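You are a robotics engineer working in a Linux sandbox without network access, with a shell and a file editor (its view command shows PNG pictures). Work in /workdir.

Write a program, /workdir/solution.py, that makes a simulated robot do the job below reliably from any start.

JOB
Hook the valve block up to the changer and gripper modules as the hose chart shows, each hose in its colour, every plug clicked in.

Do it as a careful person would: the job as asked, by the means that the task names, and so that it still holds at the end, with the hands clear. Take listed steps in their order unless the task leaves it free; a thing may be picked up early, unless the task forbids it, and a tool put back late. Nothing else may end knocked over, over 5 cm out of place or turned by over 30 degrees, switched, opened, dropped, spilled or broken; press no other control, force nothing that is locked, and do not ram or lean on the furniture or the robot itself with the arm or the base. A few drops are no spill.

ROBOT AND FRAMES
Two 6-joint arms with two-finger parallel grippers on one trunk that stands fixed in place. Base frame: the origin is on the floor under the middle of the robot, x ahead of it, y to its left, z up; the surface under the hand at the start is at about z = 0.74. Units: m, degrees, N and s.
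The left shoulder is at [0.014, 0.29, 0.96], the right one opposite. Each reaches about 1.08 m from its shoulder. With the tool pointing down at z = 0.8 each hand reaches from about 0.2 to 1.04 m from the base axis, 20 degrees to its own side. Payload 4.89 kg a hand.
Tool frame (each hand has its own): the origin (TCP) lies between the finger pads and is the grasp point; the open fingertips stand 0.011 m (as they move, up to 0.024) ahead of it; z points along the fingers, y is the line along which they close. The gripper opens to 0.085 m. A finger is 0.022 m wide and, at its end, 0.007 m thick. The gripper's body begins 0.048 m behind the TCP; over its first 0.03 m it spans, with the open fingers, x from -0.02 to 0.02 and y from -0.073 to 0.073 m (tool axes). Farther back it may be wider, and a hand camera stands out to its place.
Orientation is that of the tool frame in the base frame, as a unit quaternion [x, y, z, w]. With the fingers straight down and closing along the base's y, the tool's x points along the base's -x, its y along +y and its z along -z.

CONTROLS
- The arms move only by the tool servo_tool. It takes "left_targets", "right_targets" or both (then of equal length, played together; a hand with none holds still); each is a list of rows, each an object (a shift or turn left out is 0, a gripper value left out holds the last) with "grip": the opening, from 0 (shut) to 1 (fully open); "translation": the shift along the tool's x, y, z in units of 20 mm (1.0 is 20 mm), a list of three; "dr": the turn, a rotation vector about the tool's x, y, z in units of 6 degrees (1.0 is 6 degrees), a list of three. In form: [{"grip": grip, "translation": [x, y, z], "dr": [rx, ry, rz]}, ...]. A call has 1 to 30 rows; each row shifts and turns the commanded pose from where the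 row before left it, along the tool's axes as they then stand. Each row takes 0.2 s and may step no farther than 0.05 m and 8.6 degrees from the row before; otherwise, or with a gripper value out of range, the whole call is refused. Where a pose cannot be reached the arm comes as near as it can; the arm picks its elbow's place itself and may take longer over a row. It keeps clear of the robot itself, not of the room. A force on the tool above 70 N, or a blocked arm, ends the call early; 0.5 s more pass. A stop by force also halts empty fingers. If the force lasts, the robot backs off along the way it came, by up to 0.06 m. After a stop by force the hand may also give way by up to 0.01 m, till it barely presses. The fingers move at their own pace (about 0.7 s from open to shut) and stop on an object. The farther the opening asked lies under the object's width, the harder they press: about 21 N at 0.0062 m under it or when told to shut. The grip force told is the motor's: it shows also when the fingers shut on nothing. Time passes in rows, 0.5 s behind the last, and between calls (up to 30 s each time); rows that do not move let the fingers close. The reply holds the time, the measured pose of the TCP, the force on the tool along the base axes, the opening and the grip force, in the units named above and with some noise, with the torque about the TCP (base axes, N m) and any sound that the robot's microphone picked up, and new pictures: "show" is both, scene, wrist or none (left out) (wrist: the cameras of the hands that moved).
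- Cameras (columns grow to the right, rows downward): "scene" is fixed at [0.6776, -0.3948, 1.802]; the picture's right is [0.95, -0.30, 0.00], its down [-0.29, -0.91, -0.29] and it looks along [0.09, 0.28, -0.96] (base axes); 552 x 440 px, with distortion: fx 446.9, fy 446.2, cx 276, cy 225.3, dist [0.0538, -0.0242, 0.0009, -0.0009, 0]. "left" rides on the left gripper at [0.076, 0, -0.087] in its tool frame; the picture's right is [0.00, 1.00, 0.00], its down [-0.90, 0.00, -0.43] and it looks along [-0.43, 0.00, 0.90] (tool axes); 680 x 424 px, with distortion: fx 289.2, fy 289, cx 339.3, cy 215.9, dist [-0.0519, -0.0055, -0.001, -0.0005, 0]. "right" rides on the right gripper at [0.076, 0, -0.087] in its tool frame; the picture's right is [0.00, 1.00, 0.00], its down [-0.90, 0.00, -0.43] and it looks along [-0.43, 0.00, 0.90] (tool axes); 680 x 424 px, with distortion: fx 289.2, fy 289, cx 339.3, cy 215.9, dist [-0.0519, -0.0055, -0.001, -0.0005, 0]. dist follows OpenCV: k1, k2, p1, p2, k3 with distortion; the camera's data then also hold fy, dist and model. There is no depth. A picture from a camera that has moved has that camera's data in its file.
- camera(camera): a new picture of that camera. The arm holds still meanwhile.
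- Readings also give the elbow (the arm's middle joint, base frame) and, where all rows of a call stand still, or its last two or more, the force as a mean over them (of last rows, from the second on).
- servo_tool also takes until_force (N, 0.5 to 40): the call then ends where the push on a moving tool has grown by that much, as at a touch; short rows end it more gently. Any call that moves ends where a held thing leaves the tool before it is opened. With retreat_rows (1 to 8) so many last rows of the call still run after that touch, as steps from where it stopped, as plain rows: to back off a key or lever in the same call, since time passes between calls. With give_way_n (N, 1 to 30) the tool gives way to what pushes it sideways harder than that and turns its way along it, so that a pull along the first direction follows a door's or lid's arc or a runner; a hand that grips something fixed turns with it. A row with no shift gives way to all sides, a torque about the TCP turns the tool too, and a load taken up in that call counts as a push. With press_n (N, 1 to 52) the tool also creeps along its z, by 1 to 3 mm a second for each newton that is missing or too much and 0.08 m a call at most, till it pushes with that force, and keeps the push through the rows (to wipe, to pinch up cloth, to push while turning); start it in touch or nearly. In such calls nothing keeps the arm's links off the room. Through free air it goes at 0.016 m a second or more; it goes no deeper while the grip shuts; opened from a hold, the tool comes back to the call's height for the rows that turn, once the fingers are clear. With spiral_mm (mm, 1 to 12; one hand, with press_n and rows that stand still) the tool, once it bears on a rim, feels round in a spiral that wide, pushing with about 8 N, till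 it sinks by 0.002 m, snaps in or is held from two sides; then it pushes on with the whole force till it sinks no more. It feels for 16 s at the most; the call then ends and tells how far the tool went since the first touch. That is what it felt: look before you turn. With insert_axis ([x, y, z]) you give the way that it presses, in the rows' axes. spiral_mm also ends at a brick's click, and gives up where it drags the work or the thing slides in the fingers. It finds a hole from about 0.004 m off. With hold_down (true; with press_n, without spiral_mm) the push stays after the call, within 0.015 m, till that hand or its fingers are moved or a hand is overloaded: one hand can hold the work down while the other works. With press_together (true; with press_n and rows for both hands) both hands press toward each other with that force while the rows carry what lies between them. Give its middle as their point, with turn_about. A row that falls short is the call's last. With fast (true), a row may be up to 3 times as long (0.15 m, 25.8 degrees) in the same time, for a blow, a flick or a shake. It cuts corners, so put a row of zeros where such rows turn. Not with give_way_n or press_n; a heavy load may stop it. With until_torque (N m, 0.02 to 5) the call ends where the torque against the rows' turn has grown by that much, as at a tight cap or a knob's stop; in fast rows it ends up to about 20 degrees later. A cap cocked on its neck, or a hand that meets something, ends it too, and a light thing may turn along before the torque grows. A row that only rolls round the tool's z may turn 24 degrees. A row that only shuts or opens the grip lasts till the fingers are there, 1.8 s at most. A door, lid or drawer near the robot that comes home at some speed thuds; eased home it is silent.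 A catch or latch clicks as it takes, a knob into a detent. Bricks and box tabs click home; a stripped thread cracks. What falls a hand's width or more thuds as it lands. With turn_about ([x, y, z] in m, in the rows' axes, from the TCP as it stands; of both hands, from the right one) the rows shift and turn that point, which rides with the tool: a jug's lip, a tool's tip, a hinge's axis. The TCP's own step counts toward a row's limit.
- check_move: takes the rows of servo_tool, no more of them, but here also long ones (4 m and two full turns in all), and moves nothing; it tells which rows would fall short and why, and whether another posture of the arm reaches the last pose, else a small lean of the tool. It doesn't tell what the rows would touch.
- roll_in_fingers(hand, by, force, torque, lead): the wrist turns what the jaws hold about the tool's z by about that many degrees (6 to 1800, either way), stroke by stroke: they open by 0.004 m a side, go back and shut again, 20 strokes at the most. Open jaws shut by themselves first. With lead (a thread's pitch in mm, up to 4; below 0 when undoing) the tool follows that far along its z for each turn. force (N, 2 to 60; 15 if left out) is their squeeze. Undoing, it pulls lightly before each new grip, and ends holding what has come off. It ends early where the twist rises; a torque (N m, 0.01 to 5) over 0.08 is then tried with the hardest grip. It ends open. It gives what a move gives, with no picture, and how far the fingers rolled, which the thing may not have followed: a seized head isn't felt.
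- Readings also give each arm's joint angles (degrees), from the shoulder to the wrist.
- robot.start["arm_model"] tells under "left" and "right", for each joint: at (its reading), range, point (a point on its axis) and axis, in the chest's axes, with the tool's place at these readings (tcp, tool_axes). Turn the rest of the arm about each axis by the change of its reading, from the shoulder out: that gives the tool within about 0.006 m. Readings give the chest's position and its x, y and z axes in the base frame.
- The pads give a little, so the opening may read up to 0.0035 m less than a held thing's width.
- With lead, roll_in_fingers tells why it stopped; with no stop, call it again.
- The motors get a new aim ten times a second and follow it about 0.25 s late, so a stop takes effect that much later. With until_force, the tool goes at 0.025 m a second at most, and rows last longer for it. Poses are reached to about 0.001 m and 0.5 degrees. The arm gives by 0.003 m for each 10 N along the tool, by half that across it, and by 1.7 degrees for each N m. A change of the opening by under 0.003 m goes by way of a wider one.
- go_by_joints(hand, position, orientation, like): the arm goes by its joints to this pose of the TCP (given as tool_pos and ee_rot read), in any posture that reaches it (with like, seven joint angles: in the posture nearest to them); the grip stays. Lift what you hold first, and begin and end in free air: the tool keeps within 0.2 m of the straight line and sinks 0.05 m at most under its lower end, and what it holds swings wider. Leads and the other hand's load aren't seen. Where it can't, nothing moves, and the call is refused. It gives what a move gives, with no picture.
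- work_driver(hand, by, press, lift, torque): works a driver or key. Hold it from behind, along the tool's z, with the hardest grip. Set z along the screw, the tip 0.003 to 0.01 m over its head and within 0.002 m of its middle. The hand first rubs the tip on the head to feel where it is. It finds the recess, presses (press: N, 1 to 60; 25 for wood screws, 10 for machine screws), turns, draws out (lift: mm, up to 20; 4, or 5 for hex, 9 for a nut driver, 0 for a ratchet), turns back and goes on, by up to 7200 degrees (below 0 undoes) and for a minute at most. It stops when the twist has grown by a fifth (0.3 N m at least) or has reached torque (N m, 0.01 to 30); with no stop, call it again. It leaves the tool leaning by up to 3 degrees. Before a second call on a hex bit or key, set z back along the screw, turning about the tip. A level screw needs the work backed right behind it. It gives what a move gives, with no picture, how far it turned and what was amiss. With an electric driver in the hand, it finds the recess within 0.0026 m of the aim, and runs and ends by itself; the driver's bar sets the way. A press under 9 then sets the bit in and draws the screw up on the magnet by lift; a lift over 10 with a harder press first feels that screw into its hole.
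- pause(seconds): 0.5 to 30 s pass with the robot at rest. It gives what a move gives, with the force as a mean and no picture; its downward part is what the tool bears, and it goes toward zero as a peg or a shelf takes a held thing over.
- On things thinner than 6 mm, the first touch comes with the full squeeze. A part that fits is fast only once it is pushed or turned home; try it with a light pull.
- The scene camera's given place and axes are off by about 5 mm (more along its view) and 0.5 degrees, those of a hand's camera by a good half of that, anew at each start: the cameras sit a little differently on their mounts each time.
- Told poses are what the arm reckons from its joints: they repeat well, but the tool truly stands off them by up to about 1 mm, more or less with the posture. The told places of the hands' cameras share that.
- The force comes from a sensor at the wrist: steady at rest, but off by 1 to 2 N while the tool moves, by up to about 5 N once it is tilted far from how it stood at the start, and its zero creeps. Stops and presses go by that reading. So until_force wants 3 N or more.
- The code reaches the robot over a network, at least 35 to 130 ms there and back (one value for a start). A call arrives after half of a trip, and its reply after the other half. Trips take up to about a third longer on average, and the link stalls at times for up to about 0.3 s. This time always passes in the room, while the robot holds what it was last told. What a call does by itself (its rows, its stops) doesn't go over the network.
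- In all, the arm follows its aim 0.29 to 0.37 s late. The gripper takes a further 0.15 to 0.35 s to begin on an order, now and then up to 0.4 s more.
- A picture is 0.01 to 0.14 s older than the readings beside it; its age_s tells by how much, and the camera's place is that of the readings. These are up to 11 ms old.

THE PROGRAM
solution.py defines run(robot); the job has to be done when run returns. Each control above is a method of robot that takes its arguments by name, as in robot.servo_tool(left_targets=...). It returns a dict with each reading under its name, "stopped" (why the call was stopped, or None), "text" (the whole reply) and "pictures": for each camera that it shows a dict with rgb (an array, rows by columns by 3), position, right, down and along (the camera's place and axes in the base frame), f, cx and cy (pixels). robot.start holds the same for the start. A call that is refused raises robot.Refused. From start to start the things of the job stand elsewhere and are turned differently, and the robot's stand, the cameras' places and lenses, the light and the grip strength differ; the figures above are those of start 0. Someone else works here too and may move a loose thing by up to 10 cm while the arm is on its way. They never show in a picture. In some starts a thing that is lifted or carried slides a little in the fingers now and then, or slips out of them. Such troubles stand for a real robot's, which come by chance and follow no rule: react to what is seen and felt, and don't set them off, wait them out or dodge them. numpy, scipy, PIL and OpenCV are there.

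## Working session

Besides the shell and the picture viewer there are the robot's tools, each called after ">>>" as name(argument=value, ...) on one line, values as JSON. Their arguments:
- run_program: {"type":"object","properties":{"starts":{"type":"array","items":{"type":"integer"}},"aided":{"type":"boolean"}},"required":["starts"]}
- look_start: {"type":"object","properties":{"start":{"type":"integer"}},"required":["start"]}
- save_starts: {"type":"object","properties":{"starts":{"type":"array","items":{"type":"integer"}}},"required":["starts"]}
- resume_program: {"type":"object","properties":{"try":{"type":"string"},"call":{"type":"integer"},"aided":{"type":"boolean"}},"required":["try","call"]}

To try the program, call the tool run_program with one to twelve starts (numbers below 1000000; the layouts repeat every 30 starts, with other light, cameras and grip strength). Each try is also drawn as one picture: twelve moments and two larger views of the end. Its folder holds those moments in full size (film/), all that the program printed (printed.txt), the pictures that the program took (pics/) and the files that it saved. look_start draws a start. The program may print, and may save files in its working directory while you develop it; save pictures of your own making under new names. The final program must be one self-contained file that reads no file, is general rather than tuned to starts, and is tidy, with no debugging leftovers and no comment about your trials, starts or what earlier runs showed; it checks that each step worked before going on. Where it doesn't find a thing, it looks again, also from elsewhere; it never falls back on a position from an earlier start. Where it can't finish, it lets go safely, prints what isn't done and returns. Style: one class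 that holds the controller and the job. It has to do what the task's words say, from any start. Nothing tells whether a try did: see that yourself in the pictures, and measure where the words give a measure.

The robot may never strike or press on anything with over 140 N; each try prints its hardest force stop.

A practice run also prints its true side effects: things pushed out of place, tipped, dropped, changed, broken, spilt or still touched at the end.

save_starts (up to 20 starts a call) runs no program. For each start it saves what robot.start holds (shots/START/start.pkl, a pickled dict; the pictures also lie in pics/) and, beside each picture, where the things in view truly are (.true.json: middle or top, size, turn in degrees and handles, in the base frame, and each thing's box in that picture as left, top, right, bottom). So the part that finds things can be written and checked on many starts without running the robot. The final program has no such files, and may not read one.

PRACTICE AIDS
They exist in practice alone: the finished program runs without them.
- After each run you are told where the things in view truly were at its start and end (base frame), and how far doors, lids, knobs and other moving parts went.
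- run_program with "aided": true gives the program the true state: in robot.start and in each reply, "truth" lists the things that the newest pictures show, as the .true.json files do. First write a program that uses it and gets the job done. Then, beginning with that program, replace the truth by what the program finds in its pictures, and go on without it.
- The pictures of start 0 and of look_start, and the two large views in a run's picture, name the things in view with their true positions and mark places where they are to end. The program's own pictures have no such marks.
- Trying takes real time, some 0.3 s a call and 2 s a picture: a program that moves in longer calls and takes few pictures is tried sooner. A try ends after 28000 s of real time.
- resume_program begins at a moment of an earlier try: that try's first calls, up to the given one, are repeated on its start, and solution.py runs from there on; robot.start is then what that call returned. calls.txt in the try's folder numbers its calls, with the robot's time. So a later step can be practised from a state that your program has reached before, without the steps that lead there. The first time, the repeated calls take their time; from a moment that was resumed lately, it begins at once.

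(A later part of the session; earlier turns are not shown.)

```bash
cd /workdir; ls; wc -l parts/*; cat parts/00_head.py parts/10_motion.py
```

```text
base.py
dbg_base.py
dbg_data.py
dbg_run.py
dev.py
ed.py
geo.py
job.py
lg.sh
mk.py
parts
pics
rp.py
runs
sheet.py
shots
solution.py
start0
sv.py
t_bundle.py
t_cal.py
t_chart.py
t_dims.py
t_edge.py
t_held.py
t_plan.py
t_reach.py
t_ring.py
t_survey.py
tmp
x_hang.py
   60 parts/00_head.py
  117 parts/10_motion.py
  100 parts/20_camera.py
  125 parts/30_ports.py
   73 parts/40_chart.py
  105 parts/50_plugs.py
  162 parts/55_hoses.py
  162 parts/60_handle.py
  129 parts/65_aside.py
  158 parts/70_job.py
 1191 total
"""Hooks the valve block up to the changer and gripper modules as the hose chart shows.

The hand cameras find the ports, read the chart and trace the hoses. Each hose is then
plugged in end by end; hoses that would get buried under finished ones are laid aside first.

A pose is [x, y, z, yaw, tilt, roll] of the TCP: with all angles zero the fingers point down,
and tilt swings their tips forward, in the direction of yaw.
"""
from functools import lru_cache
from itertools import combinations, permutations, product
from types import SimpleNamespace as Record

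import cv2
import numpy as np
from scipy.optimize import least_squares, linear_sum_assignment
from scipy.spatial import cKDTree
from scipy.spatial.transform import Rotation

SIDE = {"left": 1, "right": -1}
COLOURS = ("red", "yellow", "blue")
BRASS = 3                                       # colour map that follows those of COLOURS
AHEAD, LEFT, UP = np.eye(3)

BENCH = 0.74
APRON, WING = 0.345, 0.32                       # bench in front of the ports, and beside them
CAMERA = np.array([0.076, 0.0, -0.087])         # hand camera in the tool frame
CLEAR_ROWS = 236                                # picture rows that the fingers never cover
HEEL = np.array([0.011, 0.0, 0.024])            # lowest corner of a tilted fingertip
READY = 0.27                                    # grip value that just clears a plug
CARRY = BENCH + 0.125                           # height of the TCP over blocks and hoses

HOSE_RADIUS = 0.002
HOSE_LENGTH = 0.445
PLUG_RADIUS = 0.007
PLUG_HALF = 0.021                               # from a plug's middle to its tip or tail
SEATED = 0.011                                  # from a seated plug's middle to the face


class HoseJob:
    """Controller of both arms, and the job that they do."""

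    def __init__(self, robot):
        self.robot = robot
        self.state = robot.start
        self.aim = {hand: np.zeros(6) for hand in SIDE}
        self.aim = {hand: self.pose(hand) for hand in SIDE}
        self.mount = {hand: np.zeros(6) for hand in SIDE}
        self.white = {}
        self.ports = self.block = None
        self.sockets = {}
        self.chart = []
        self.seated = {}
        self.strangers = []
        self.trailing = None
        self.setbacks = []
        self.moves_aside = 0
        self.picked = None
        self.seats_in_doubt = False
        self.random = np.random.default_rng(0)
        self.heard = ""

    # ------------------------------------------------------------------ motion

    @staticmethod
    def attitude(pose):
        """Rotation of the tool frame in a pose."""
        turn = Rotation.from_euler("ZYX", pose[..., 3:] * [1, -1, 1], degrees=True)
        return turn * Rotation.from_quat([0, 1, 0, 0])

    @staticmethod
    def heading(yaw, pitch=0.0):
        """Unit vectors for angles in degrees."""
        yaw, pitch = np.broadcast_arrays(np.radians(yaw), np.radians(pitch))
        return np.stack([np.cos(yaw) * np.cos(pitch), np.sin(yaw) * np.cos(pitch),
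                         np.sin(pitch)], -1)

    @staticmethod
    def wrap(angle):
        return (angle + 180) % 360 - 180

    @staticmethod
    def shifted(pose, shift):
        return np.r_[pose[:3] + shift, pose[3:]]

    def placed(self, point, place, yaw, tilt, roll=0.0):
        """Pose that puts a point of the tool frame at a place."""
        pose = np.stack(np.broadcast_arrays(*np.transpose(place), yaw, tilt, roll), -1)
        pose[..., :3] -= self.attitude(pose).apply(point)
        return pose

    def pose(self, hand):
        """Measured pose, its yaw counted on from that of the aim."""
        turn = Rotation.from_quat(self.state[f"{hand}_ee_rot"]) * self.attitude(np.zeros(6)).inv()
        yaw, pitch, roll = turn.as_euler("ZYX", degrees=True)
        yaw = self.aim[hand][3] + self.wrap(yaw - self.aim[hand][3])
        return np.r_[self.state[f"{hand}_tool_pos"], yaw, -pitch, roll]

    def force(self, hand):
        return np.array(self.state[f"{hand}_force"], float)

    def opening(self, hand):
        return self.state[f"{hand}_opening"]

    def reaches(self, hand, pose):
        """Whether the arm gets to poses with its elbow still bent and its wrist in range."""
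        along = self.attitude(pose).apply(UP)
        wrist = pose[..., :3] - 0.242 * along - [0.06, 0.42 * SIDE[hand], 0.96]
        radius = np.maximum(np.hypot(wrist[..., 0], wrist[..., 1]), 0.2)
        azimuth = np.degrees(np.arctan2(wrist[..., 1], wrist[..., 0]) + SIDE[hand] * np.arcsin(0.134 / radius))
        link = np.cross(along, self.heading(azimuth + 90))
        fore = wrist - 0.1 * link / np.linalg.norm(link, axis=-1, keepdims=True)
        stretch = np.hypot(np.sum(fore * self.heading(azimuth), axis=-1), fore[..., 2])
        return (radius > 0.3) & (stretch < 0.806) & (np.abs(pose[..., 3] - azimuth) < 165)

    def rows(self, start, path, step):
        """Rows of servo_tool that lead from a pose through further ones."""
        rows = []
        for end in path:
            count = int(np.ceil(max(np.linalg.norm(end[:3] - start[:3]) / step,
                                    np.abs(end[3:] - start[3:]).sum() / 8.4, 1)))
            poses = np.linspace(start, end, count + 1)
            for here, there in zip(poses, poses[1:]):
                back = self.attitude(here).inv()
                turn = (back * self.attitude(there)).as_rotvec(degrees=True)
                rows.append({"translation": (back.apply(there[:3] - here[:3]) / 0.02).tolist(),
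                             "dr": (turn / 6).tolist()})
            start = end
        return rows

    def servo(self, rows, **options):
        """Plays rows for one hand or both; tells whether they ran to their end."""
        count = max(map(len, rows.values()))
        self.heard = ""
        for first in range(0, count, 30):
            part = {f"{hand}_targets": (own + [{}] * (count - len(own)))[first:first + 30]
                    for hand, own in rows.items()}
            self.state = self.robot.servo_tool(**part, **options)
            self.heard += str(self.state.get("heard") or "")
            self.seats_in_doubt |= "pop" in self.heard
            if self.state["stopped"] or "out of reach" in self.state["text"]:
                self.aim.update({hand: self.pose(hand) for hand in rows})
                return False
        return True

    def move(self, paths, grip=None, step=0.045, rest=0, **options):
        """Takes hands through their poses; raises RuntimeError if one doesn't get there."""
        rows = {hand: self.rows(self.aim[hand], path, step) + [{} for _ in range(rest)]
                for hand, path in paths.items()}
        if grip is not None:
            for own in rows.values():
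                own[0]["grip"] = grip
        if not self.servo(rows, **options):
            raise RuntimeError(f"a move ended early: {self.state['stopped'] or 'out of reach'}")
        for hand, path in paths.items():
            self.aim[hand] = np.array(path[-1], float)
            error = self.pose(hand) - self.aim[hand]
            if np.linalg.norm(error[:3]) > 0.015:
                self.aim[hand] += error
                raise RuntimeError("a hand ended off its aim")
            if np.linalg.norm(self.force(hand)) < 3.5:
                self.aim[hand] += 0.5 * error

    def go(self, hand, *path, **options):
        self.move({hand: path}, **options)

    def set_grip(self, hand, grip):
        self.servo({hand: [{"grip": grip}]})

    @staticmethod
    def rest_pose(hand):
        return np.array([0.46, 0.60 * SIDE[hand], 1.05, 0, 0, 0])

    def make_room(self, hand):
        """Sends the other arm to its rest."""
        other = next(name for name in SIDE if name != hand)
        if np.linalg.norm(self.aim[other][:3] - self.rest_pose(other)[:3]) > 0.02:
            self.go(other, self.rest_pose(other))
```

```bash
cd /workdir; cat parts/20_camera.py parts/50_plugs.py
```

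```text
    # ---------------------------------------------------------------- pictures

    def look(self, paths, grip=None):
        """Moves the hands and gives a picture from each."""
        self.move(paths, grip=grip, rest=1, show="wrist")
        return {hand: self.shot(hand, self.state["pictures"][hand]) for hand in paths}

    def look_from(self, hand, *path, grip=None):
        return self.look({hand: path}, grip)[hand]

    def shot(self, hand, picture):
        """A picture with its camera, corrected for that camera's colour cast and mount."""
        rgb = picture["rgb"].astype(np.float32)
        if hand not in self.white:
            bench = np.median(rgb[:CLEAR_ROWS // 2].reshape(-1, 3), axis=0)
            self.white[hand] = bench / bench.mean()
        axes = Rotation.from_matrix([picture[name] for name in ("right", "down", "along")])
        shot = Record(rgb=rgb / self.white[hand], maps=None,
                      eye=np.array(picture["position"], float), axes=axes.as_matrix(),
                      focus=np.array([picture["f"], picture.get("fy", picture["f"])]),
                      centre=np.array([picture["cx"], picture["cy"]]),
                      dist=np.array(picture.get("dist", np.zeros(5)), float))
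        return self.remounted(shot, self.mount[hand])

    @staticmethod
    def remounted(shot, mount):
        """The shot with its camera shifted and turned in its own axes."""
        return Record(**{**vars(shot), "eye": shot.eye + mount[:3] @ shot.axes,
                         "axes": Rotation.from_rotvec(mount[3:]).as_matrix() @ shot.axes})

    @staticmethod
    def project(shot, points):
        """Pixels at which points show."""
        seen = (points - shot.eye) @ shot.axes.T
        depth = np.maximum(seen[..., 2], 1e-4)
        x, y = seen[..., 0] / depth, seen[..., 1] / depth
        if shot.dist.any():
            k1, k2, p1, p2, k3 = shot.dist
            r2 = np.minimum(x * x + y * y, 3.0)
            scale = 1 + r2 * (k1 + r2 * (k2 + r2 * k3)) + 2 * (p1 * y + p2 * x)
            x, y = x * scale + p2 * r2, y * scale + p1 * r2
        return np.stack([x, y], -1) * shot.focus + shot.centre

    @staticmethod
    def locate(view, pixels):
        """Points of a rectified view's plane that show at pixels."""
        return view.origin + np.asarray(pixels, float) @ view.axes[:2] * view.pitch

    @staticmethod
    def sample(image, pixels):
        """Interpolated values of an image at pixels, zero outside it."""
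        flat = np.float32(pixels).reshape(-1, 2)
        grid = np.resize(flat, (-(-len(flat) // 512), 512, 2))
        values = cv2.remap(image, grid, None, cv2.INTER_LINEAR)
        tail = image.shape[2:]
        return values.reshape((-1,) + tail)[:len(flat)].reshape(np.shape(pixels)[:-1] + tail)

    def rectify(self, shots, middle, across, down, size, pitch):
        """Shots from one place joined into the view of a plane, pitch metres to the pixel."""
        axes = np.array([across, down, np.cross(across, down)], float)
        origin = middle - np.array(size) / 2 @ axes[:2]
        eye = np.mean([shot.eye for shot in shots], axis=0)
        corner = axes @ (origin - eye)
        view = Record(eye=eye, axes=axes, dist=np.zeros(5), maps=None,
                      focus=np.full(2, corner[2] / pitch), centre=-corner[:2] / pitch,
                      origin=origin, pitch=pitch)
        columns, rows = (np.arange(round(length / pitch)) for length in size)
        points = self.locate(view, np.dstack(np.meshgrid(columns, rows)))
        total, weights = 0, 0
        for shot in shots:
            pixels = np.float32(self.project(shot, points))
            u, v = pixels[..., 0], pixels[..., 1]
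            inside = np.minimum(np.minimum(u, shot.rgb.shape[1] - 1 - u), np.minimum(v, CLEAR_ROWS - v))
            weight = np.clip(inside, 0, 12)
            colours = cv2.remap(shot.rgb, pixels, None, cv2.INTER_CUBIC, borderMode=cv2.BORDER_REPLICATE)
            total, weights = total + colours * weight[..., None], weights + weight
        view.seen = weights > 0
        view.rgb = np.clip(total / np.maximum(weights, 1e-6)[..., None], 0, 255)
        return view

    def colour_maps(self, shot):
        """How far each pixel is red, yellow, blue and brass, from 0 to 1."""
        if shot.maps is None:
            rgb = cv2.GaussianBlur(shot.rgb, (0, 0), 0.5)
            hue, saturation, value = cv2.split(cv2.cvtColor(rgb, cv2.COLOR_RGB2HSV))
            vivid = saturation * value / (value + 15)

            def ramp(values, low, high):
                return np.clip((values - low) / (high - low), 0, 1)

            def near(middle, half):
                return ramp(np.abs(self.wrap(hue - middle)), half + 5, half - 5)

            lemon = ramp((rgb[..., 1] - rgb[..., 2]) / (value + 5), 0.5, 0.6)
            shot.maps = np.float32(np.dstack([ramp(vivid, 0.15, 0.6) * near(0, 20),
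                                              ramp(vivid, 0.15, 0.65) * near(50, 20),
                                              ramp(vivid, 0.2, 0.6) * near(220, 30),
                                              ramp(vivid, 0.12, 0.45) * near(42, 20) * (1 - lemon)]))
        return shot.maps

    # ------------------------------------------------------------------- plugs

    @staticmethod
    def plug_pattern(gap):
        """Points just in and outside a plug's outlines (mm along it, across it and toward the
        camera), with the weights that they give to the sleeve's colour and to brass."""
        rows = [(-10, 2, 6.5, 1, 0), (-2, 2, 6.5, 1, 0)]
        for sign in (1, -1):
            inward = sign * gap
            rows += [(along, 7 - inward, 0, sign, 0) for along in (-14, -9, -4, 1)]
            rows += [(-18.5, 5.4 - inward, -2.5, sign, 0), (-21 + inward, 3.4 - sign, -1.5, sign, 0)]
            for across, up in ((2, 7), (5, 5)):
                rows += [(5 + inward, across, up, 0, sign), (11 - inward, across, up, 0, sign / 2)]
        return rows

    @staticmethod
    def hose_pattern(gap):
        """The same for a short piece of hose."""
        return [(along, across, 0, weight, 0) for along in (-9, -4.5, 0, 4.5, 9)
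                for across, weight in ((0.7, 1), (2.2 + gap, -0.7))]

    def agreement(self, shots, colour, pattern, parts):
        """How well parts (rows of x, y, z, yaw, pitch) agree with the shots, 1 at best."""
        pattern = np.r_[pattern, np.multiply(pattern, [1, -1, 1, 1, 1])]
        points, weights = pattern[:, :3] / 1000, pattern[:, 3:] / np.maximum(pattern[:, 3:], 0).sum()
        axis = self.heading(parts[:, 3], parts[:, 4])
        score = 0
        for shot in shots:
            across = np.cross(axis, shot.eye - parts[:, :3])
            across /= np.linalg.norm(across, axis=1, keepdims=True)
            frames = np.stack([axis, across, np.cross(across, axis)], 1)
            pixels = self.project(shot, parts[:, None, :3] + points @ frames)
            values = self.sample(self.colour_maps(shot), pixels)
            score = score + values[..., colour] @ weights[:, 0] + values[..., BRASS] @ weights[:, 1]
        return score / len(shots)

    def fit(self, shots, colour, pattern, guesses, spread, gaps, count=500):
        """Refines guesses of a plug or a piece of hose by random steps along the rows of
        `spread`; steps and pattern narrow from round to round."""
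        parts, spread = np.atleast_2d(guesses), np.array(spread, float)
        for gap in gaps:
            steps = self.random.normal(size=(count, len(spread))) @ spread
            parts = np.r_[parts, self.random.choice(parts, count) + steps]
            scores = self.agreement(shots, colour, pattern(gap), parts)
            parts, spread = parts[np.argsort(-scores)[:12]], spread * 0.6
        return Record(colour=colour, at=parts[0, :3], yaw=self.wrap(parts[0, 3]), pitch=parts[0, 4],
                      score=scores.max(), eye=shots[0].eye, port=None)

    def find_plugs(self, view, colour, keep):
        """The plugs of one colour in the part of a view from above that `keep` marks."""
        solid = cv2.GaussianBlur(cv2.blur(self.colour_maps(view)[..., colour] * keep, (7, 7)), (0, 0), 1.3)
        spread = np.diag([0.003, 0.003, 0, 8, 0])
        plugs = []
        for point in self.locate(view, self.peaks(solid, 0.55, 7)[:30]):
            point[2] = BENCH + PLUG_RADIUS
            guesses = np.array([[*point + ahead * self.heading(yaw), yaw, 0]
                                for yaw in range(0, 360, 15) for ahead in (0, 0.005, 0.01)])
            scores = self.agreement([view], colour, self.plug_pattern(2.5), guesses)
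            plugs.append(self.fit([view], colour, self.plug_pattern, guesses[np.argsort(-scores)[:8]],
                                  spread, (2.5, 2, 1.8), 150))
        return [plug for plug in plugs if plug.score > 0.45]

    def tail(self, plug):
        return plug.at - PLUG_HALF * self.heading(plug.yaw, plug.pitch)

    def close_look(self, hand, part, yaw):
        """Poses for pictures of a part from two sides, and a spare one from lower down."""
        outward = np.sign(part.at[1] - self.ports[:, 1].mean()) * np.sign(np.cos(np.radians(yaw)))
        sides = [(0.07, -0.07), (0.12 * outward, 0), (-0.12 * outward, 0)]
        if part.at[0] > self.ports[:, 0].min() - 0.01:
            sides = sides[1:]
        for turn, elevation, pair in product((yaw, yaw / 2, 0), (62, 50), sides):
            poses = [self.viewpoint(part.at, 0.21, turn, elevation, side) for side in pair]
            poses.append(self.viewpoint(part.at, 0.23, turn, elevation - 20, np.mean(pair)))
            if all(self.reaches(hand, pose) for pose in poses):
                return poses
        raise RuntimeError("there is no way to look closely")

    def locate_part(self, shots, part, pattern):
        """Where a part that was seen from above lies in space."""
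        sight = (part.eye - part.at) / (part.eye - part.at)[2]
        guesses = [[*part.at + rise * sight, part.yaw, 0] for rise in (0, 0, 0, 0.005, 0.012, 0.022, 0.035)]
        spread = np.diag([0.004, 0.004, 0.004, 9, 10])
        if pattern == self.hose_pattern:
            spread[:2, :3] = 0.003 * self.heading(part.yaw + 90), 0.004 * sight
            spread[2] = 0
        return self.fit(shots, part.colour, pattern, guesses, spread, (3, 2.2, 1.6, 1.2, 1, 1, 1), 900)

    def crowding(self, shots, pose, part, radius):
        """Volume in mm3 of other hoses and plugs where the fingers would go, or between them."""
        x, y, z = np.meshgrid(np.arange(-0.011, 0.012, 0.002), np.arange(-0.04, 0.04, 0.0015),
                              np.arange(-0.03, 0.024, 0.002))
        inside = np.abs(y) < READY * 0.0425 + 0.0075 + 0.4 * np.maximum(0.012 - z, 0)
        points = pose[:3] + self.attitude(pose).apply(np.c_[x[inside], y[inside], z[inside]])
        points = points[points[:, 2] > BENCH + 0.001]
        axis = self.heading(part.yaw, part.pitch)
        filled, clear_of_part = 1, False
        for shot in shots:
            values = self.sample(self.colour_maps(shot), self.project(shot, points))[:, :BRASS]
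            across = np.cross(axis, points - shot.eye)
            beside = np.abs(across @ (part.at - shot.eye)) / np.linalg.norm(across, axis=1) > radius + 0.0015
            filled = np.minimum(filled, values)
            clear_of_part = clear_of_part + beside * 1
        return 6 * int(np.sum((filled.max(axis=1) > 0.5) & (clear_of_part >= len(shots))))
```

```bash
cd /workdir; cat parts/55_hoses.py
```

```text
    # ------------------------------------------------------------------- hoses

    def panorama(self, places):
        """The bench from above, as each hand's camera sees it from its place along the blocks."""
        depth = self.ports[:, 0].mean() - 0.225
        shots = [self.look({hand: [self.placed(CAMERA, [depth, y, BENCH + 0.36], 0, tilt)]
                            for hand, y in places.items()}, grip=1) for tilt in (14, -18)]
        middle = np.r_[self.ports[:, :2].mean(axis=0) - [0.16, 0], BENCH + 0.004]
        return [self.rectify([taken[hand] for taken in shots], middle, -LEFT, -AHEAD,
                             (1.44, 0.56), 0.00125) for hand in places]

    def block_gap(self, points):
        """How far points lie outside the ground that the blocks and the chart stand on."""
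        ahead = self.ports[:, 0].min() - points[..., 0]
        beside = np.maximum(points[..., 1] - self.ports[0, 1], self.ports[-1, 1] - points[..., 1]) - 0.02
        return np.hypot(np.maximum(ahead, 0), np.maximum(beside, 0))

    def seated_plug(self, port, view):
        """A plug in a port, as it shows in a view from above."""
        at = self.locate(view, self.project(view, self.ports[port] - SEATED * AHEAD))
        return Record(colour=self.seated[port], at=at, yaw=0.0, pitch=0.0, port=port, eye=view.eye)

    def overview(self, views):
        """Joins views from above; each part comes from the camera that is nearest to it."""
        rows, columns = views[0].seen.shape
        ground = self.locate(views[0], np.dstack(np.meshgrid(np.arange(columns), np.arange(rows))))
        source = np.argmin([np.abs(ground[..., 1] - view.eye[1]) + ~view.seen for view in views], axis=0)
        plugs, maps = [], 0
        for index, view in enumerate(views):
            keep = view.seen & (self.block_gap(ground) > 0)
            maps = maps + self.colour_maps(view) * (keep & (source == index))[..., None]
            keep &= cv2.dilate(np.uint8(source == index), np.ones((1, 51))) > 0
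            seated = [self.seated_plug(port, view) for port in self.seated]
            plugs += [plug for colour in range(len(COLOURS)) for plug in self.find_plugs(view, colour, keep)
                      if all(np.linalg.norm(plug.at - other.at) > 0.015
                             for other in seated if other.colour == colour)]
        seen = np.any([view.seen for view in views], axis=0)
        scene = Record(**{**vars(views[0]), "maps": maps, "seen": seen, "ground": ground, "plugs": []})
        for plug in sorted(plugs, key=lambda plug: -plug.score):
            if all(np.linalg.norm(plug.at - other.at) > 0.0115 for other in scene.plugs):
                scene.plugs.append(plug)
        return scene

    @staticmethod
    def on_map(scene, points):
        """Pixels of a view from above that lie under points."""
        return (points - scene.origin) @ scene.axes[:2].T / scene.pitch

    def outline(self, scene, plugs, margin):
        """Mask of the plugs in a view from above."""
        mask = np.zeros(scene.seen.shape, np.uint8)
        for plug in plugs:
            ends = plug.at + np.outer([-0.015, 0.009], self.heading(plug.yaw))
            one, other = np.int32(np.round(self.on_map(scene, ends))).tolist()
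            cv2.line(mask, one, other, 1, round(2 * (PLUG_RADIUS + margin) / scene.pitch))
        return mask > 0

    def hose_likeness(self, scene, colour):
        """1 along the middle of a hose of that colour, 0 on bare bench, and between where
        something else may hide it."""
        maps = cv2.GaussianBlur(scene.maps[..., :BRASS], (0, 0), 0.6)
        ridges = maps / np.maximum(cv2.dilate(maps, np.ones((5, 5))), 0.25)
        hidden = 0.55 * np.maximum(np.delete(ridges, colour, 2).max(axis=2), ~scene.seen)
        likeness = np.maximum(np.minimum(ridges[..., colour] / 0.85, 1), hidden)
        return np.float32(np.where(self.outline(scene, scene.plugs, 0.001), 0.55, likeness))

    def trace(self, scene, likeness, plug, others):
        """Follows the hose from a plug by a beam search; gives the cost and the course of the
        best way of a hose's length to each of the other plugs."""
        step = 0.005
        turns = np.radians([0, -4, 4, -10, 10, -19, 19, -32, 32])

        def outlet(end):
            tail, middle = self.on_map(scene, np.array([self.tail(end), end.at])) @ [1, 1j]
            return tail, np.angle(tail - middle)

        start, angle = outlet(plug)
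        sideways = np.linspace(-2, 2, 3)[:, None] * 1j * np.exp(1j * angle)
        places, angles = (part.ravel() for part in np.broadcast_arrays(start + sideways, angle + turns))
        costs = np.zeros(len(places))
        history, best = [], {}
        outlets = [outlet(other) for other in others]
        raised = [0 if plug.port is None and other.port is None else 0.015 for other in others]
        for count in range(1, int(1.2 * HOSE_LENGTH / step)):
            angles = (angles[:, None] + turns).ravel()
            move = step / scene.pitch * np.exp(1j * angles)
            places = np.repeat(places, len(turns)) + move
            gain = sum(self.sample(likeness, np.c_[at.real, at.imag]) for at in (places, places - move / 2))
            costs = (costs[:, None] + 2 * turns ** 2).ravel() + 1 - gain / 2
            order = np.argsort(costs)
            cells = (places.real // 2.5 * 1000 + places.imag // 2.5) * 100 + angles % (2 * np.pi) // 0.2
            kept = order[np.sort(np.unique(cells[order], return_index=True)[1])[:700]]
            places, angles, costs = places[kept], angles[kept], costs[kept]
            history.append((places, kept // len(turns)))
            for index, (end, outward) in enumerate(outlets if count * step > 0.7 * HOSE_LENGTH else ()):
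                miss = np.abs(places - end) * scene.pitch
                excess = count * step + miss - HOSE_LENGTH - raised[index]
                total = (costs + (miss / 0.005) ** 2 + 2 * (1 + np.cos(angles - outward))
                         + np.hypot(1, excess / 0.01) - 1)
                state = np.argmin(total)
                if miss[state] < 0.012 and total[state] < best.get(index, (np.inf,))[0]:
                    best[index] = (total[state], count, state)
        ways = {}
        for index, (cost, count, state) in best.items():
            course = []
            for places, parents in history[count - 1::-1]:
                course.append(places[state])
                state = parents[state]
            course = np.array([start] + course[::-1])
            ways[index] = cost, self.locate(scene, np.c_[course.real, course.imag])
        return ways

    def pairings(self, ends, ways):
        """Every way to pair ends off, with its cost; an end may stay single."""
        if not ends:
            return [(0.0, [])]
        first, options = ends[0], []
        for cost, pairs in self.pairings(ends[1:], ways):
            options.append((cost + 14, pairs + [(first,)]))
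        for other in ends[1:]:
            if (first, other) in ways:
                options += [(cost + ways[first, other][0], pairs + [(first, other)])
                            for cost, pairs in self.pairings([end for end in ends[1:] if end != other], ways)]
        return options

    def find_hoses(self, scene, colour, anchors):
        """Pairs the loose plugs of a colour, and the seated ones whose hose is still loose."""
        count = 2 * sum(row[2] == colour for row in self.chart) - list(self.seated.values()).count(colour)
        ends = [plug for plug in anchors if plug.colour == colour]
        ends += [plug for plug in scene.plugs if plug.colour == colour][:count + 1]
        likeness = self.hose_likeness(scene, colour)
        ways = {}
        for one, plug in enumerate(ends):
            for other, (cost, course) in self.trace(scene, likeness, plug, ends).items():
                pair = min(one, other), max(one, other)
                cost += self.unlikelihood(ends[pair[0]], ends[pair[1]])
                if one != other and ends[pair[1]].port is None and cost < ways.get(pair, (np.inf,))[0]:
                    ways[pair] = cost, course if one < other else course[::-1]
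        options = sorted(self.pairings(list(range(len(ends))), ways))
        hoses = []
        for pair in options[0][1]:
            rival = min((cost for cost, pairs in options if pair not in pairs), default=np.inf)
            course = ways[pair][1] if len(pair) == 2 else np.array([self.tail(ends[pair[0]])])
            hoses.append(Record(colour=colour, ends=[ends[index] for index in pair], course=course,
                                certainty=rival - options[0][0]))
        return hoses

    def unlikelihood(self, one, other):
        """Cost of pairing a seated plug with one that lies where another hose's plug lay before."""
        unmoved = any(plug.colour == other.colour and np.linalg.norm(plug.at - other.at) < 0.012
                      and abs(self.wrap(plug.yaw - other.yaw)) < 20 for plug in self.strangers)
        return 5.0 if one.port is not None and unmoved else 0.0

    def survey(self, places, colours):
        """Looks at the bench from above and makes out the loose hoses of these colours."""
        views = self.panorama(places)
        scene = self.overview(views)
        anchors = [self.seated_plug(port, min(views, key=lambda view: abs(view.eye[1] - self.ports[port, 1])))
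                   for row in self.open_rows() for port in row[:2] if port in self.seated]
        scene.hoses = [hose for colour in colours for hose in self.find_hoses(scene, colour, anchors)]
        return scene
```

```bash
cd /workdir; cat parts/60_handle.py parts/65_aside.py
```

```text
    # ---------------------------------------------------------------- handling

    @staticmethod
    def grip_point(tilt):
        """Middle of a held plug in the tool frame, the fingers tilted that much against it."""
        cos, sin = np.cos(np.radians(tilt)), np.sin(np.radians(tilt))
        return HEEL + 0.015 * np.array([-cos, 0, sin]) + 0.0058 * np.array([-sin, 0, -cos])

    def backed(self, pose, distance):
        """A pose drawn back along the fingers."""
        return self.shifted(pose, -distance * self.attitude(pose).apply(UP))

    def clears_blocks(self, at, yaw):
        """Whether gripper and camera keep off the blocks when they take something there."""
        corners = np.array(list(product((0.005, -0.04, -0.13), (0.046, -0.046))))
        return self.block_gap(at + corners @ self.heading(np.array([yaw, yaw + 90]))).min() > 0.001

    def plug_grasp(self, plug, port):
        """Hand, tilt against the plug and pose with which it can be taken and put into a port."""
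        if not self.clears_blocks(plug.at, plug.yaw):
            return None
        hands = sorted(SIDE, key=lambda hand: -SIDE[hand] * (2 * self.ports[port, 1] + plug.at[1]))
        for tilt, hand, turns in product((20, 28), hands, (0, 360, -360)):
            held = self.grip_point(tilt)
            pose = self.placed(held, plug.at, plug.yaw + turns, np.clip(tilt + plug.pitch, -10, 38))
            ends = pose, self.placed(held, self.ports[port] - 0.006 * AHEAD, 0, tilt)
            if all(self.reaches(hand, end) and self.reaches(hand, self.backed(end, 0.09)) for end in ends):
                return hand, tilt, pose
        return None

    def note_setback(self, at):
        self.setbacks.append(at)

    def setbacks_at(self, at):
        """How often something went wrong at about this place."""
        return sum(np.linalg.norm((at - place)[:2]) < 0.025 for place in self.setbacks)

    def take(self, hand, pose, low, high):
        """Closes the fingers at a pose; the opening has to end between low and high."""
        self.go(hand, self.backed(pose, 0.09), self.backed(pose, 0.03), grip=READY)
        self.go(hand, pose, step=0.01)
        if np.linalg.norm(self.force(hand)) > 14:
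            raise RuntimeError("something is in the fingers' way")
        self.set_grip(hand, 0)
        if not low < self.opening(hand) < high:
            raise RuntimeError("the fingers missed it")
        self.picked = hand, pose

    def let_go(self, hand):
        self.picked = None
        self.set_grip(hand, READY)
        self.go(hand, self.backed(self.aim[hand], 0.025), self.backed(self.aim[hand], 0.09))

    def carry(self, hand, *path, **options):
        """Moves with something in the fingers, and checks that it is still there."""
        before = self.opening(hand)
        self.go(hand, *path, **options)
        if self.opening(hand) < 0.5 * before:
            raise RuntimeError("it slipped out of the fingers")

    def connect(self, rough, port, anchor=None):
        """Picks a loose plug up and clicks it into a port; gives False if it is too hemmed in."""
        hand, _, pose = self.plug_grasp(rough, port)
        self.make_room(hand)
        tries = self.setbacks_at(rough.at)
        self.note_setback(rough.at)
        poses = self.close_look(hand, rough, pose[3])
        shots = [self.look_from(hand, pose, grip=READY) for pose in poses[:2]]
        for spare in (poses[2], None):
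            plug = self.locate_part(shots, rough, self.plug_pattern)
            if abs(plug.at[2] - BENCH - PLUG_RADIUS) < 0.002 and abs(plug.pitch) < 5:
                plug.at[2], plug.pitch = (plug.at[2] + BENCH + PLUG_RADIUS) / 2, 0.0
            grasp = self.plug_grasp(plug, port)
            if plug.score < 0.4 or grasp is None or grasp[0] != hand:
                raise RuntimeError("the plug is not where it was seen")
            _, tilt, pose = grasp
            crowding = self.crowding(shots, pose, plug, PLUG_RADIUS)
            if crowding < 40 or spare is None:
                break
            shots.append(self.look_from(hand, spare))
        if crowding > 100 * 2 ** tries:
            return False
        self.take(hand, pose, 0.0105, 0.0165)
        held = self.attitude(pose).inv().apply(plug.at - pose[:3])
        self.bring(hand, port, held, pose[4] - plug.pitch, anchor)
        self.insert(hand, port, plug.colour, held, pose[4] - plug.pitch)
        self.setbacks.pop()
        return True

    def facing(self, hand, port, held, tilt, gap, shift=(0, 0, 0)):
        """Pose that holds the plug in line with a port, its tip `gap` short of the face."""
        socket = self.sockets[hand][port]
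        return self.placed(held, socket[:3] + shift - (PLUG_HALF + gap) * self.heading(socket[3]),
                           socket[3], tilt)

    def bring(self, hand, port, held, tilt, anchor):
        """Carries the plug over the other hoses to just above its port, its own hose kept slack."""
        first = self.backed(self.aim[hand], 0.02)
        lifted = self.backed(self.aim[hand], CARRY - self.aim[hand][2])
        lifted[0] = min(lifted[0], self.ports[port, 0] - 0.05)
        if anchor is not None:
            toward = (self.ports[anchor] - lifted[:3]) * [1, 1, 0]
            slack = toward * max(1 - 0.33 / np.linalg.norm(toward), 0)
            first, lifted = self.shifted(first, 0.1 * slack), self.shifted(lifted, 0.6 * slack)
        above = self.facing(hand, port, held, tilt, 0.011, 0.028 * UP)
        self.carry(hand, first, lifted, self.backed(above, CARRY - above[2]), above,
                   step=0.025, rest=1, show="wrist")

    def held_plug(self, hand, colour, held, tilt):
        """Place in the tool frame and tilt of the plug as the last picture shows it, and the
        line of sight to it, along which its place stays uncertain."""
        shot, pose = self.shot(hand, self.state["pictures"][hand]), self.pose(hand)
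        turn = self.attitude(pose)
        at = pose[:3] + turn.apply(held)
        sight = (at - shot.eye) / np.linalg.norm(at - shot.eye)
        spread = [[*0.003 * np.cross(sight, LEFT), 0, 0], [*0.001 * LEFT, 0, 0], [0, 0, 0, 0, 7]]
        plug = self.fit([shot], colour, self.plug_pattern, [*at, pose[3], pose[4] - tilt], spread,
                        (2.5, 1.8, 1.2, 0.9, 0.7, 0.7))
        if plug.score < 0.35 or abs(plug.pitch) > 20:
            raise RuntimeError("the plug sits badly in the fingers")
        return turn.inv().apply(plug.at - pose[:3]) * [1, 0, 1], pose[4] - plug.pitch, turn.inv().apply(sight)

    def push(self, hand, port, held, tilt, shift, force):
        """Pushes the plug toward its seat until it resists; gives how far its tip is in."""
        goal = self.facing(hand, port, held, tilt, SEATED - PLUG_HALF - 0.012, shift)
        if self.servo({hand: self.rows(self.aim[hand], [goal], 0.0016)}, until_force=force):
            self.aim[hand] = goal
        pose, socket = self.pose(hand), self.sockets[hand][port]
        middle = pose[:3] + self.attitude(pose).apply(held)
        return (middle - socket[:3]) @ self.heading(socket[3]) + PLUG_HALF

    def insert(self, hand, port, colour, held, tilt):
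        """Clicks the held plug into the port; after a miss it feels about for the hole."""
        held, tilt, sight = self.held_plug(hand, colour, held, tilt)
        for attempt, (across, up) in enumerate(((0, 0), (0, 0), (0, 3), (0, -3), (3, 0), (-3, 0))):
            shift = (across * LEFT + up * UP) / 1000
            self.carry(hand, self.facing(hand, port, held, tilt, 0.007, shift), step=0.012)
            depth = self.push(hand, port, held, tilt, shift, 12)
            if "snap" not in self.heard and depth > 0.003:
                depth = self.push(hand, port, held, tilt, shift, 18)
            if "snap" in self.heard:
                self.seated[port] = colour
                self.let_go(hand)
                return
            if attempt == 0 and abs(depth) < 0.006:
                held = held - sight * depth / self.attitude(self.aim[hand]).apply(sight)[0]
        self.carry(hand, self.facing(hand, port, held, tilt, 0.011), step=0.012)
        raise RuntimeError("the plug would not click in")

    def recover(self):
        """Puts down what a hand still holds, and lifts both hands clear."""
        if self.picked and self.opening(self.picked[0]) > 0.002:
            hand, pose = self.picked
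            self.picked = None
            here = self.aim[hand]
            self.go(hand, self.shifted(here, max(CARRY - here[2], 0) * UP),
                    self.backed(pose, CARRY - pose[2]), self.backed(pose, 0.012), step=0.025)
        self.picked = None
        for hand in SIDE:
            if self.aim[hand][2] < CARRY:
                self.let_go(hand)

    # ------------------------------------------------------------ laying aside

    def clutter(self, scene, hose):
        """Mask of all hoses and plugs but one hose's own."""
        own = np.uint8(self.outline(scene, hose.ends, 0.004))
        cv2.polylines(own, [np.int32(np.round(self.on_map(scene, hose.course)))], False, 1, 7)
        coloured = scene.maps[..., :BRASS] > 0.25
        coloured[own > 0, hose.colour] = False
        if hose.colour != COLOURS.index("yellow"):
            coloured[self.outline(scene, hose.ends, 0.004), COLOURS.index("yellow")] = False
        return coloured.any(axis=2)

    def room(self, scene, mask):
        """Distance of each place in a view from above from what a mask marks."""
        return cv2.distanceTransform(np.uint8(~mask), cv2.DIST_L2, 3) * scene.pitch

    def finger_room(self, scene, room, at, yaw):
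        """Free room round the place where the fingers would come down."""
        offsets = np.array(list(product((-0.007, 0, 0.007), (-0.014, -0.005, 0.005, 0.014))))
        points = at + offsets @ self.heading(np.array([yaw, yaw + 90]))
        return float(self.sample(room, self.on_map(scene, points)).min())

    def under_row(self, row, points):
        """Whether points lie where a row's hose arches once it is connected."""
        ports = self.ports[list(row[:2])]
        return ((np.abs(points[..., 1] - ports[:, 1].mean()) < np.ptp(ports[:, 1]) / 2 + 0.03)
                & (points[..., 0] > ports[:, 0].mean() - 0.24))

    def hose_holds(self, scene, hose):
        """Places to take a hose by, the best first: near its middle, or near its loose plug if
        the other one is seated."""
        room = self.room(scene, self.clutter(scene, hose) | self.outline(scene, hose.ends, 0))
        tethered = hose.ends[0].port is not None
        holds = []
        for index in range(4, len(hose.course) - 4, 2):
            at, rest = hose.course[index], (len(hose.course) - 1 - index) * 0.005
            run = hose.course[index + 2] - hose.course[index - 2]
            yaw = np.degrees(np.arctan2(run[1], run[0]))
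            far = np.delete(hose.course, np.s_[max(index - 6, 0):index + 7], axis=0)
            free = min(self.finger_room(scene, room, at, yaw), np.linalg.norm(far - at, axis=1).min() - 0.016)
            off = rest - 0.04 if tethered else rest - HOSE_LENGTH / 2
            if abs(off) < 0.1 and at[0] > self.ports[0, 0] - APRON + 0.008 and self.block_gap(at) > 0.03:
                lengths = [rest] if tethered else [rest, HOSE_LENGTH - rest]
                holds.append(Record(colour=hose.colour, at=at, yaw=yaw, eye=scene.eye, lengths=lengths,
                                    cost=10 * abs(off) + 150 * max(0.008 - free, 0) + self.setbacks_at(at)))
        return sorted(holds, key=lambda hold: hold.cost)

    def resting_places(self, scene, hose, hold, rows, goal):
        """Places (x, y, yaw) to lay the hose down at, with its plugs in the open, away from these
        rows and the bench's edges, and near the goal; and their costs."""
        taken = self.clutter(scene, hose) | (self.block_gap(scene.ground) < 0.015) | ~scene.seen
        for row in rows:
            taken |= self.under_row(row, scene.ground)
        room = self.room(scene, taken)
        others = [plug for plug in scene.plugs if all(plug is not end for end in hose.ends)]
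        spacing = self.room(scene, self.outline(scene, others, 0) | (self.block_gap(scene.ground) <= 0))
        front, left, right = self.ports[0, 0] - APRON, self.ports[0, 1] + WING, self.ports[-1, 1] - WING
        places = np.array(list(product(np.arange(front + 0.035, self.ports[0, 0], 0.02),
                                       np.arange(right + 0.1, left - 0.1, 0.02), range(-120, 121, 15))))
        start, along = np.c_[places[:, :2], np.zeros(len(places))], self.heading(places[:, 2])
        cost = 0.004 * np.abs(places[:, 2])
        for length in hold.lengths:
            plug = start + (length + PLUG_HALF) * along
            edge = np.min([left - plug[:, 1], plug[:, 1] - right, plug[:, 0] - front + 0.04], axis=0)
            free = self.sample(room, self.on_map(scene, plug))
            cost += (25 * np.maximum(0.06 - free, 0) + 60 * np.maximum(0.12 - edge, 0)
                     + 1.5 * np.abs(plug[:, 1] - goal)) * 2 / len(hold.lengths)
        legs = start + np.linspace(0, max(hold.lengths), 8)[:, None, None] * along
        cost += 30 * np.maximum(0.05 - self.sample(spacing, self.on_map(scene, legs)).min(axis=0), 0)
        best = np.argsort(cost)[:4000]
        return places[best], cost[best]

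    def laying_paths(self, pose, hold, hose, places):
        """Poses that lift the hose until its plugs hang free, and draw it out taut at each place."""
        hang = max(hold.lengths) + 2 * PLUG_HALF
        loose = np.mean([end.at for end in hose.ends if end.port is None], axis=0)
        start, along = np.c_[places[:, :2], np.full(len(places), BENCH)], self.heading(places[:, 2])
        yaws = places[:, 2] + np.array([[-90], [90]] if len(hold.lengths) == 2 else [[0]])
        yaw = yaws[np.argmin(np.abs(yaws - pose[3]) + np.abs(yaws), axis=0), np.arange(len(places))]
        offset = np.radians(places[:, 2] - yaw)

        def pose_at(ahead, height, lean):
            return self.placed(HEEL * UP, start + ahead * along + height * UP, yaw,
                               lean * np.cos(offset), lean * np.sin(offset))

        path = [self.shifted(pose, 0.03 * UP), np.r_[(hold.at + loose)[:2] / 2, BENCH + hang + 0.085, pose[3:]],
                pose_at(hang - 0.01, hang + 0.06, 25), pose_at(hang + 0.01, hang, 25)]
        for angle in np.radians([15, 30, 45, 60, 75]):
            radius = hang + 0.008 * angle - 0.005
            path.append(pose_at(hang + 0.01 - radius * np.sin(angle), radius * np.cos(angle), 25 * np.cos(angle)))
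        return np.stack(np.broadcast_arrays(*path, pose_at(0, 0.02, 0)), axis=1)

    def lay_aside(self, scene, hose, rows, goal):
        """Takes a hose up and lays it where its plugs are free of these rows and easy to pick."""
        self.moves_aside += 1
        anchor = hose.ends[0].port
        options = []
        for hold in self.hose_holds(scene, hose)[:3]:
            places, costs = self.resting_places(scene, hose, hold, rows, goal)
            for hand, turn in product(SIDE, (0, 180, -180)):
                pose = self.placed(HEEL * UP, hold.at, hold.yaw + turn, 0)
                if not (self.reaches(hand, pose) and self.clears_blocks(hold.at, pose[3])):
                    continue
                paths = self.laying_paths(pose, hold, hose, places)
                usable = self.reaches(hand, paths.reshape(-1, 6)).reshape(paths.shape[:2]).all(axis=1)
                if anchor is not None:
                    spans = np.linalg.norm(paths[:, 1:, :3] - self.ports[anchor], axis=2)
                    usable &= spans.max(axis=1) < HOSE_LENGTH - hold.lengths[0] - 0.01
                if usable.any():
                    best = np.argmin(np.where(usable, costs, np.inf))
                    options.append((costs[best] + hold.cost + 0.002 * abs(pose[3]), hand, hold, pose[3], places[best]))
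        if not options:
            raise RuntimeError("there is no way to lay the hose aside")
        _, hand, hold, yaw, place = min(options, key=lambda option: option[0])
        self.make_room(hand)
        self.note_setback(hold.at)
        shots = [self.look_from(hand, pose, grip=READY) for pose in self.close_look(hand, hold, yaw)[:2]]
        piece = self.locate_part(shots, hold, self.hose_pattern)
        if piece.score < 0.4:
            raise RuntimeError("the hose is not where it was seen")
        tip = np.r_[piece.at[:2], BENCH if piece.at[2] < BENCH + 0.005 else piece.at[2] - 0.0035]
        pose = self.placed(HEEL * UP, tip, yaw + self.wrap(piece.yaw - hold.yaw), 0)
        self.take(hand, pose, 0.0015, 0.0055)
        path = self.laying_paths(pose, hold, hose, place[None])[0]
        self.carry(hand, *path[:3], step=0.025, rest=4)
        self.carry(hand, *path[3:], step=0.02)
        self.let_go(hand)
        self.setbacks.pop()
```

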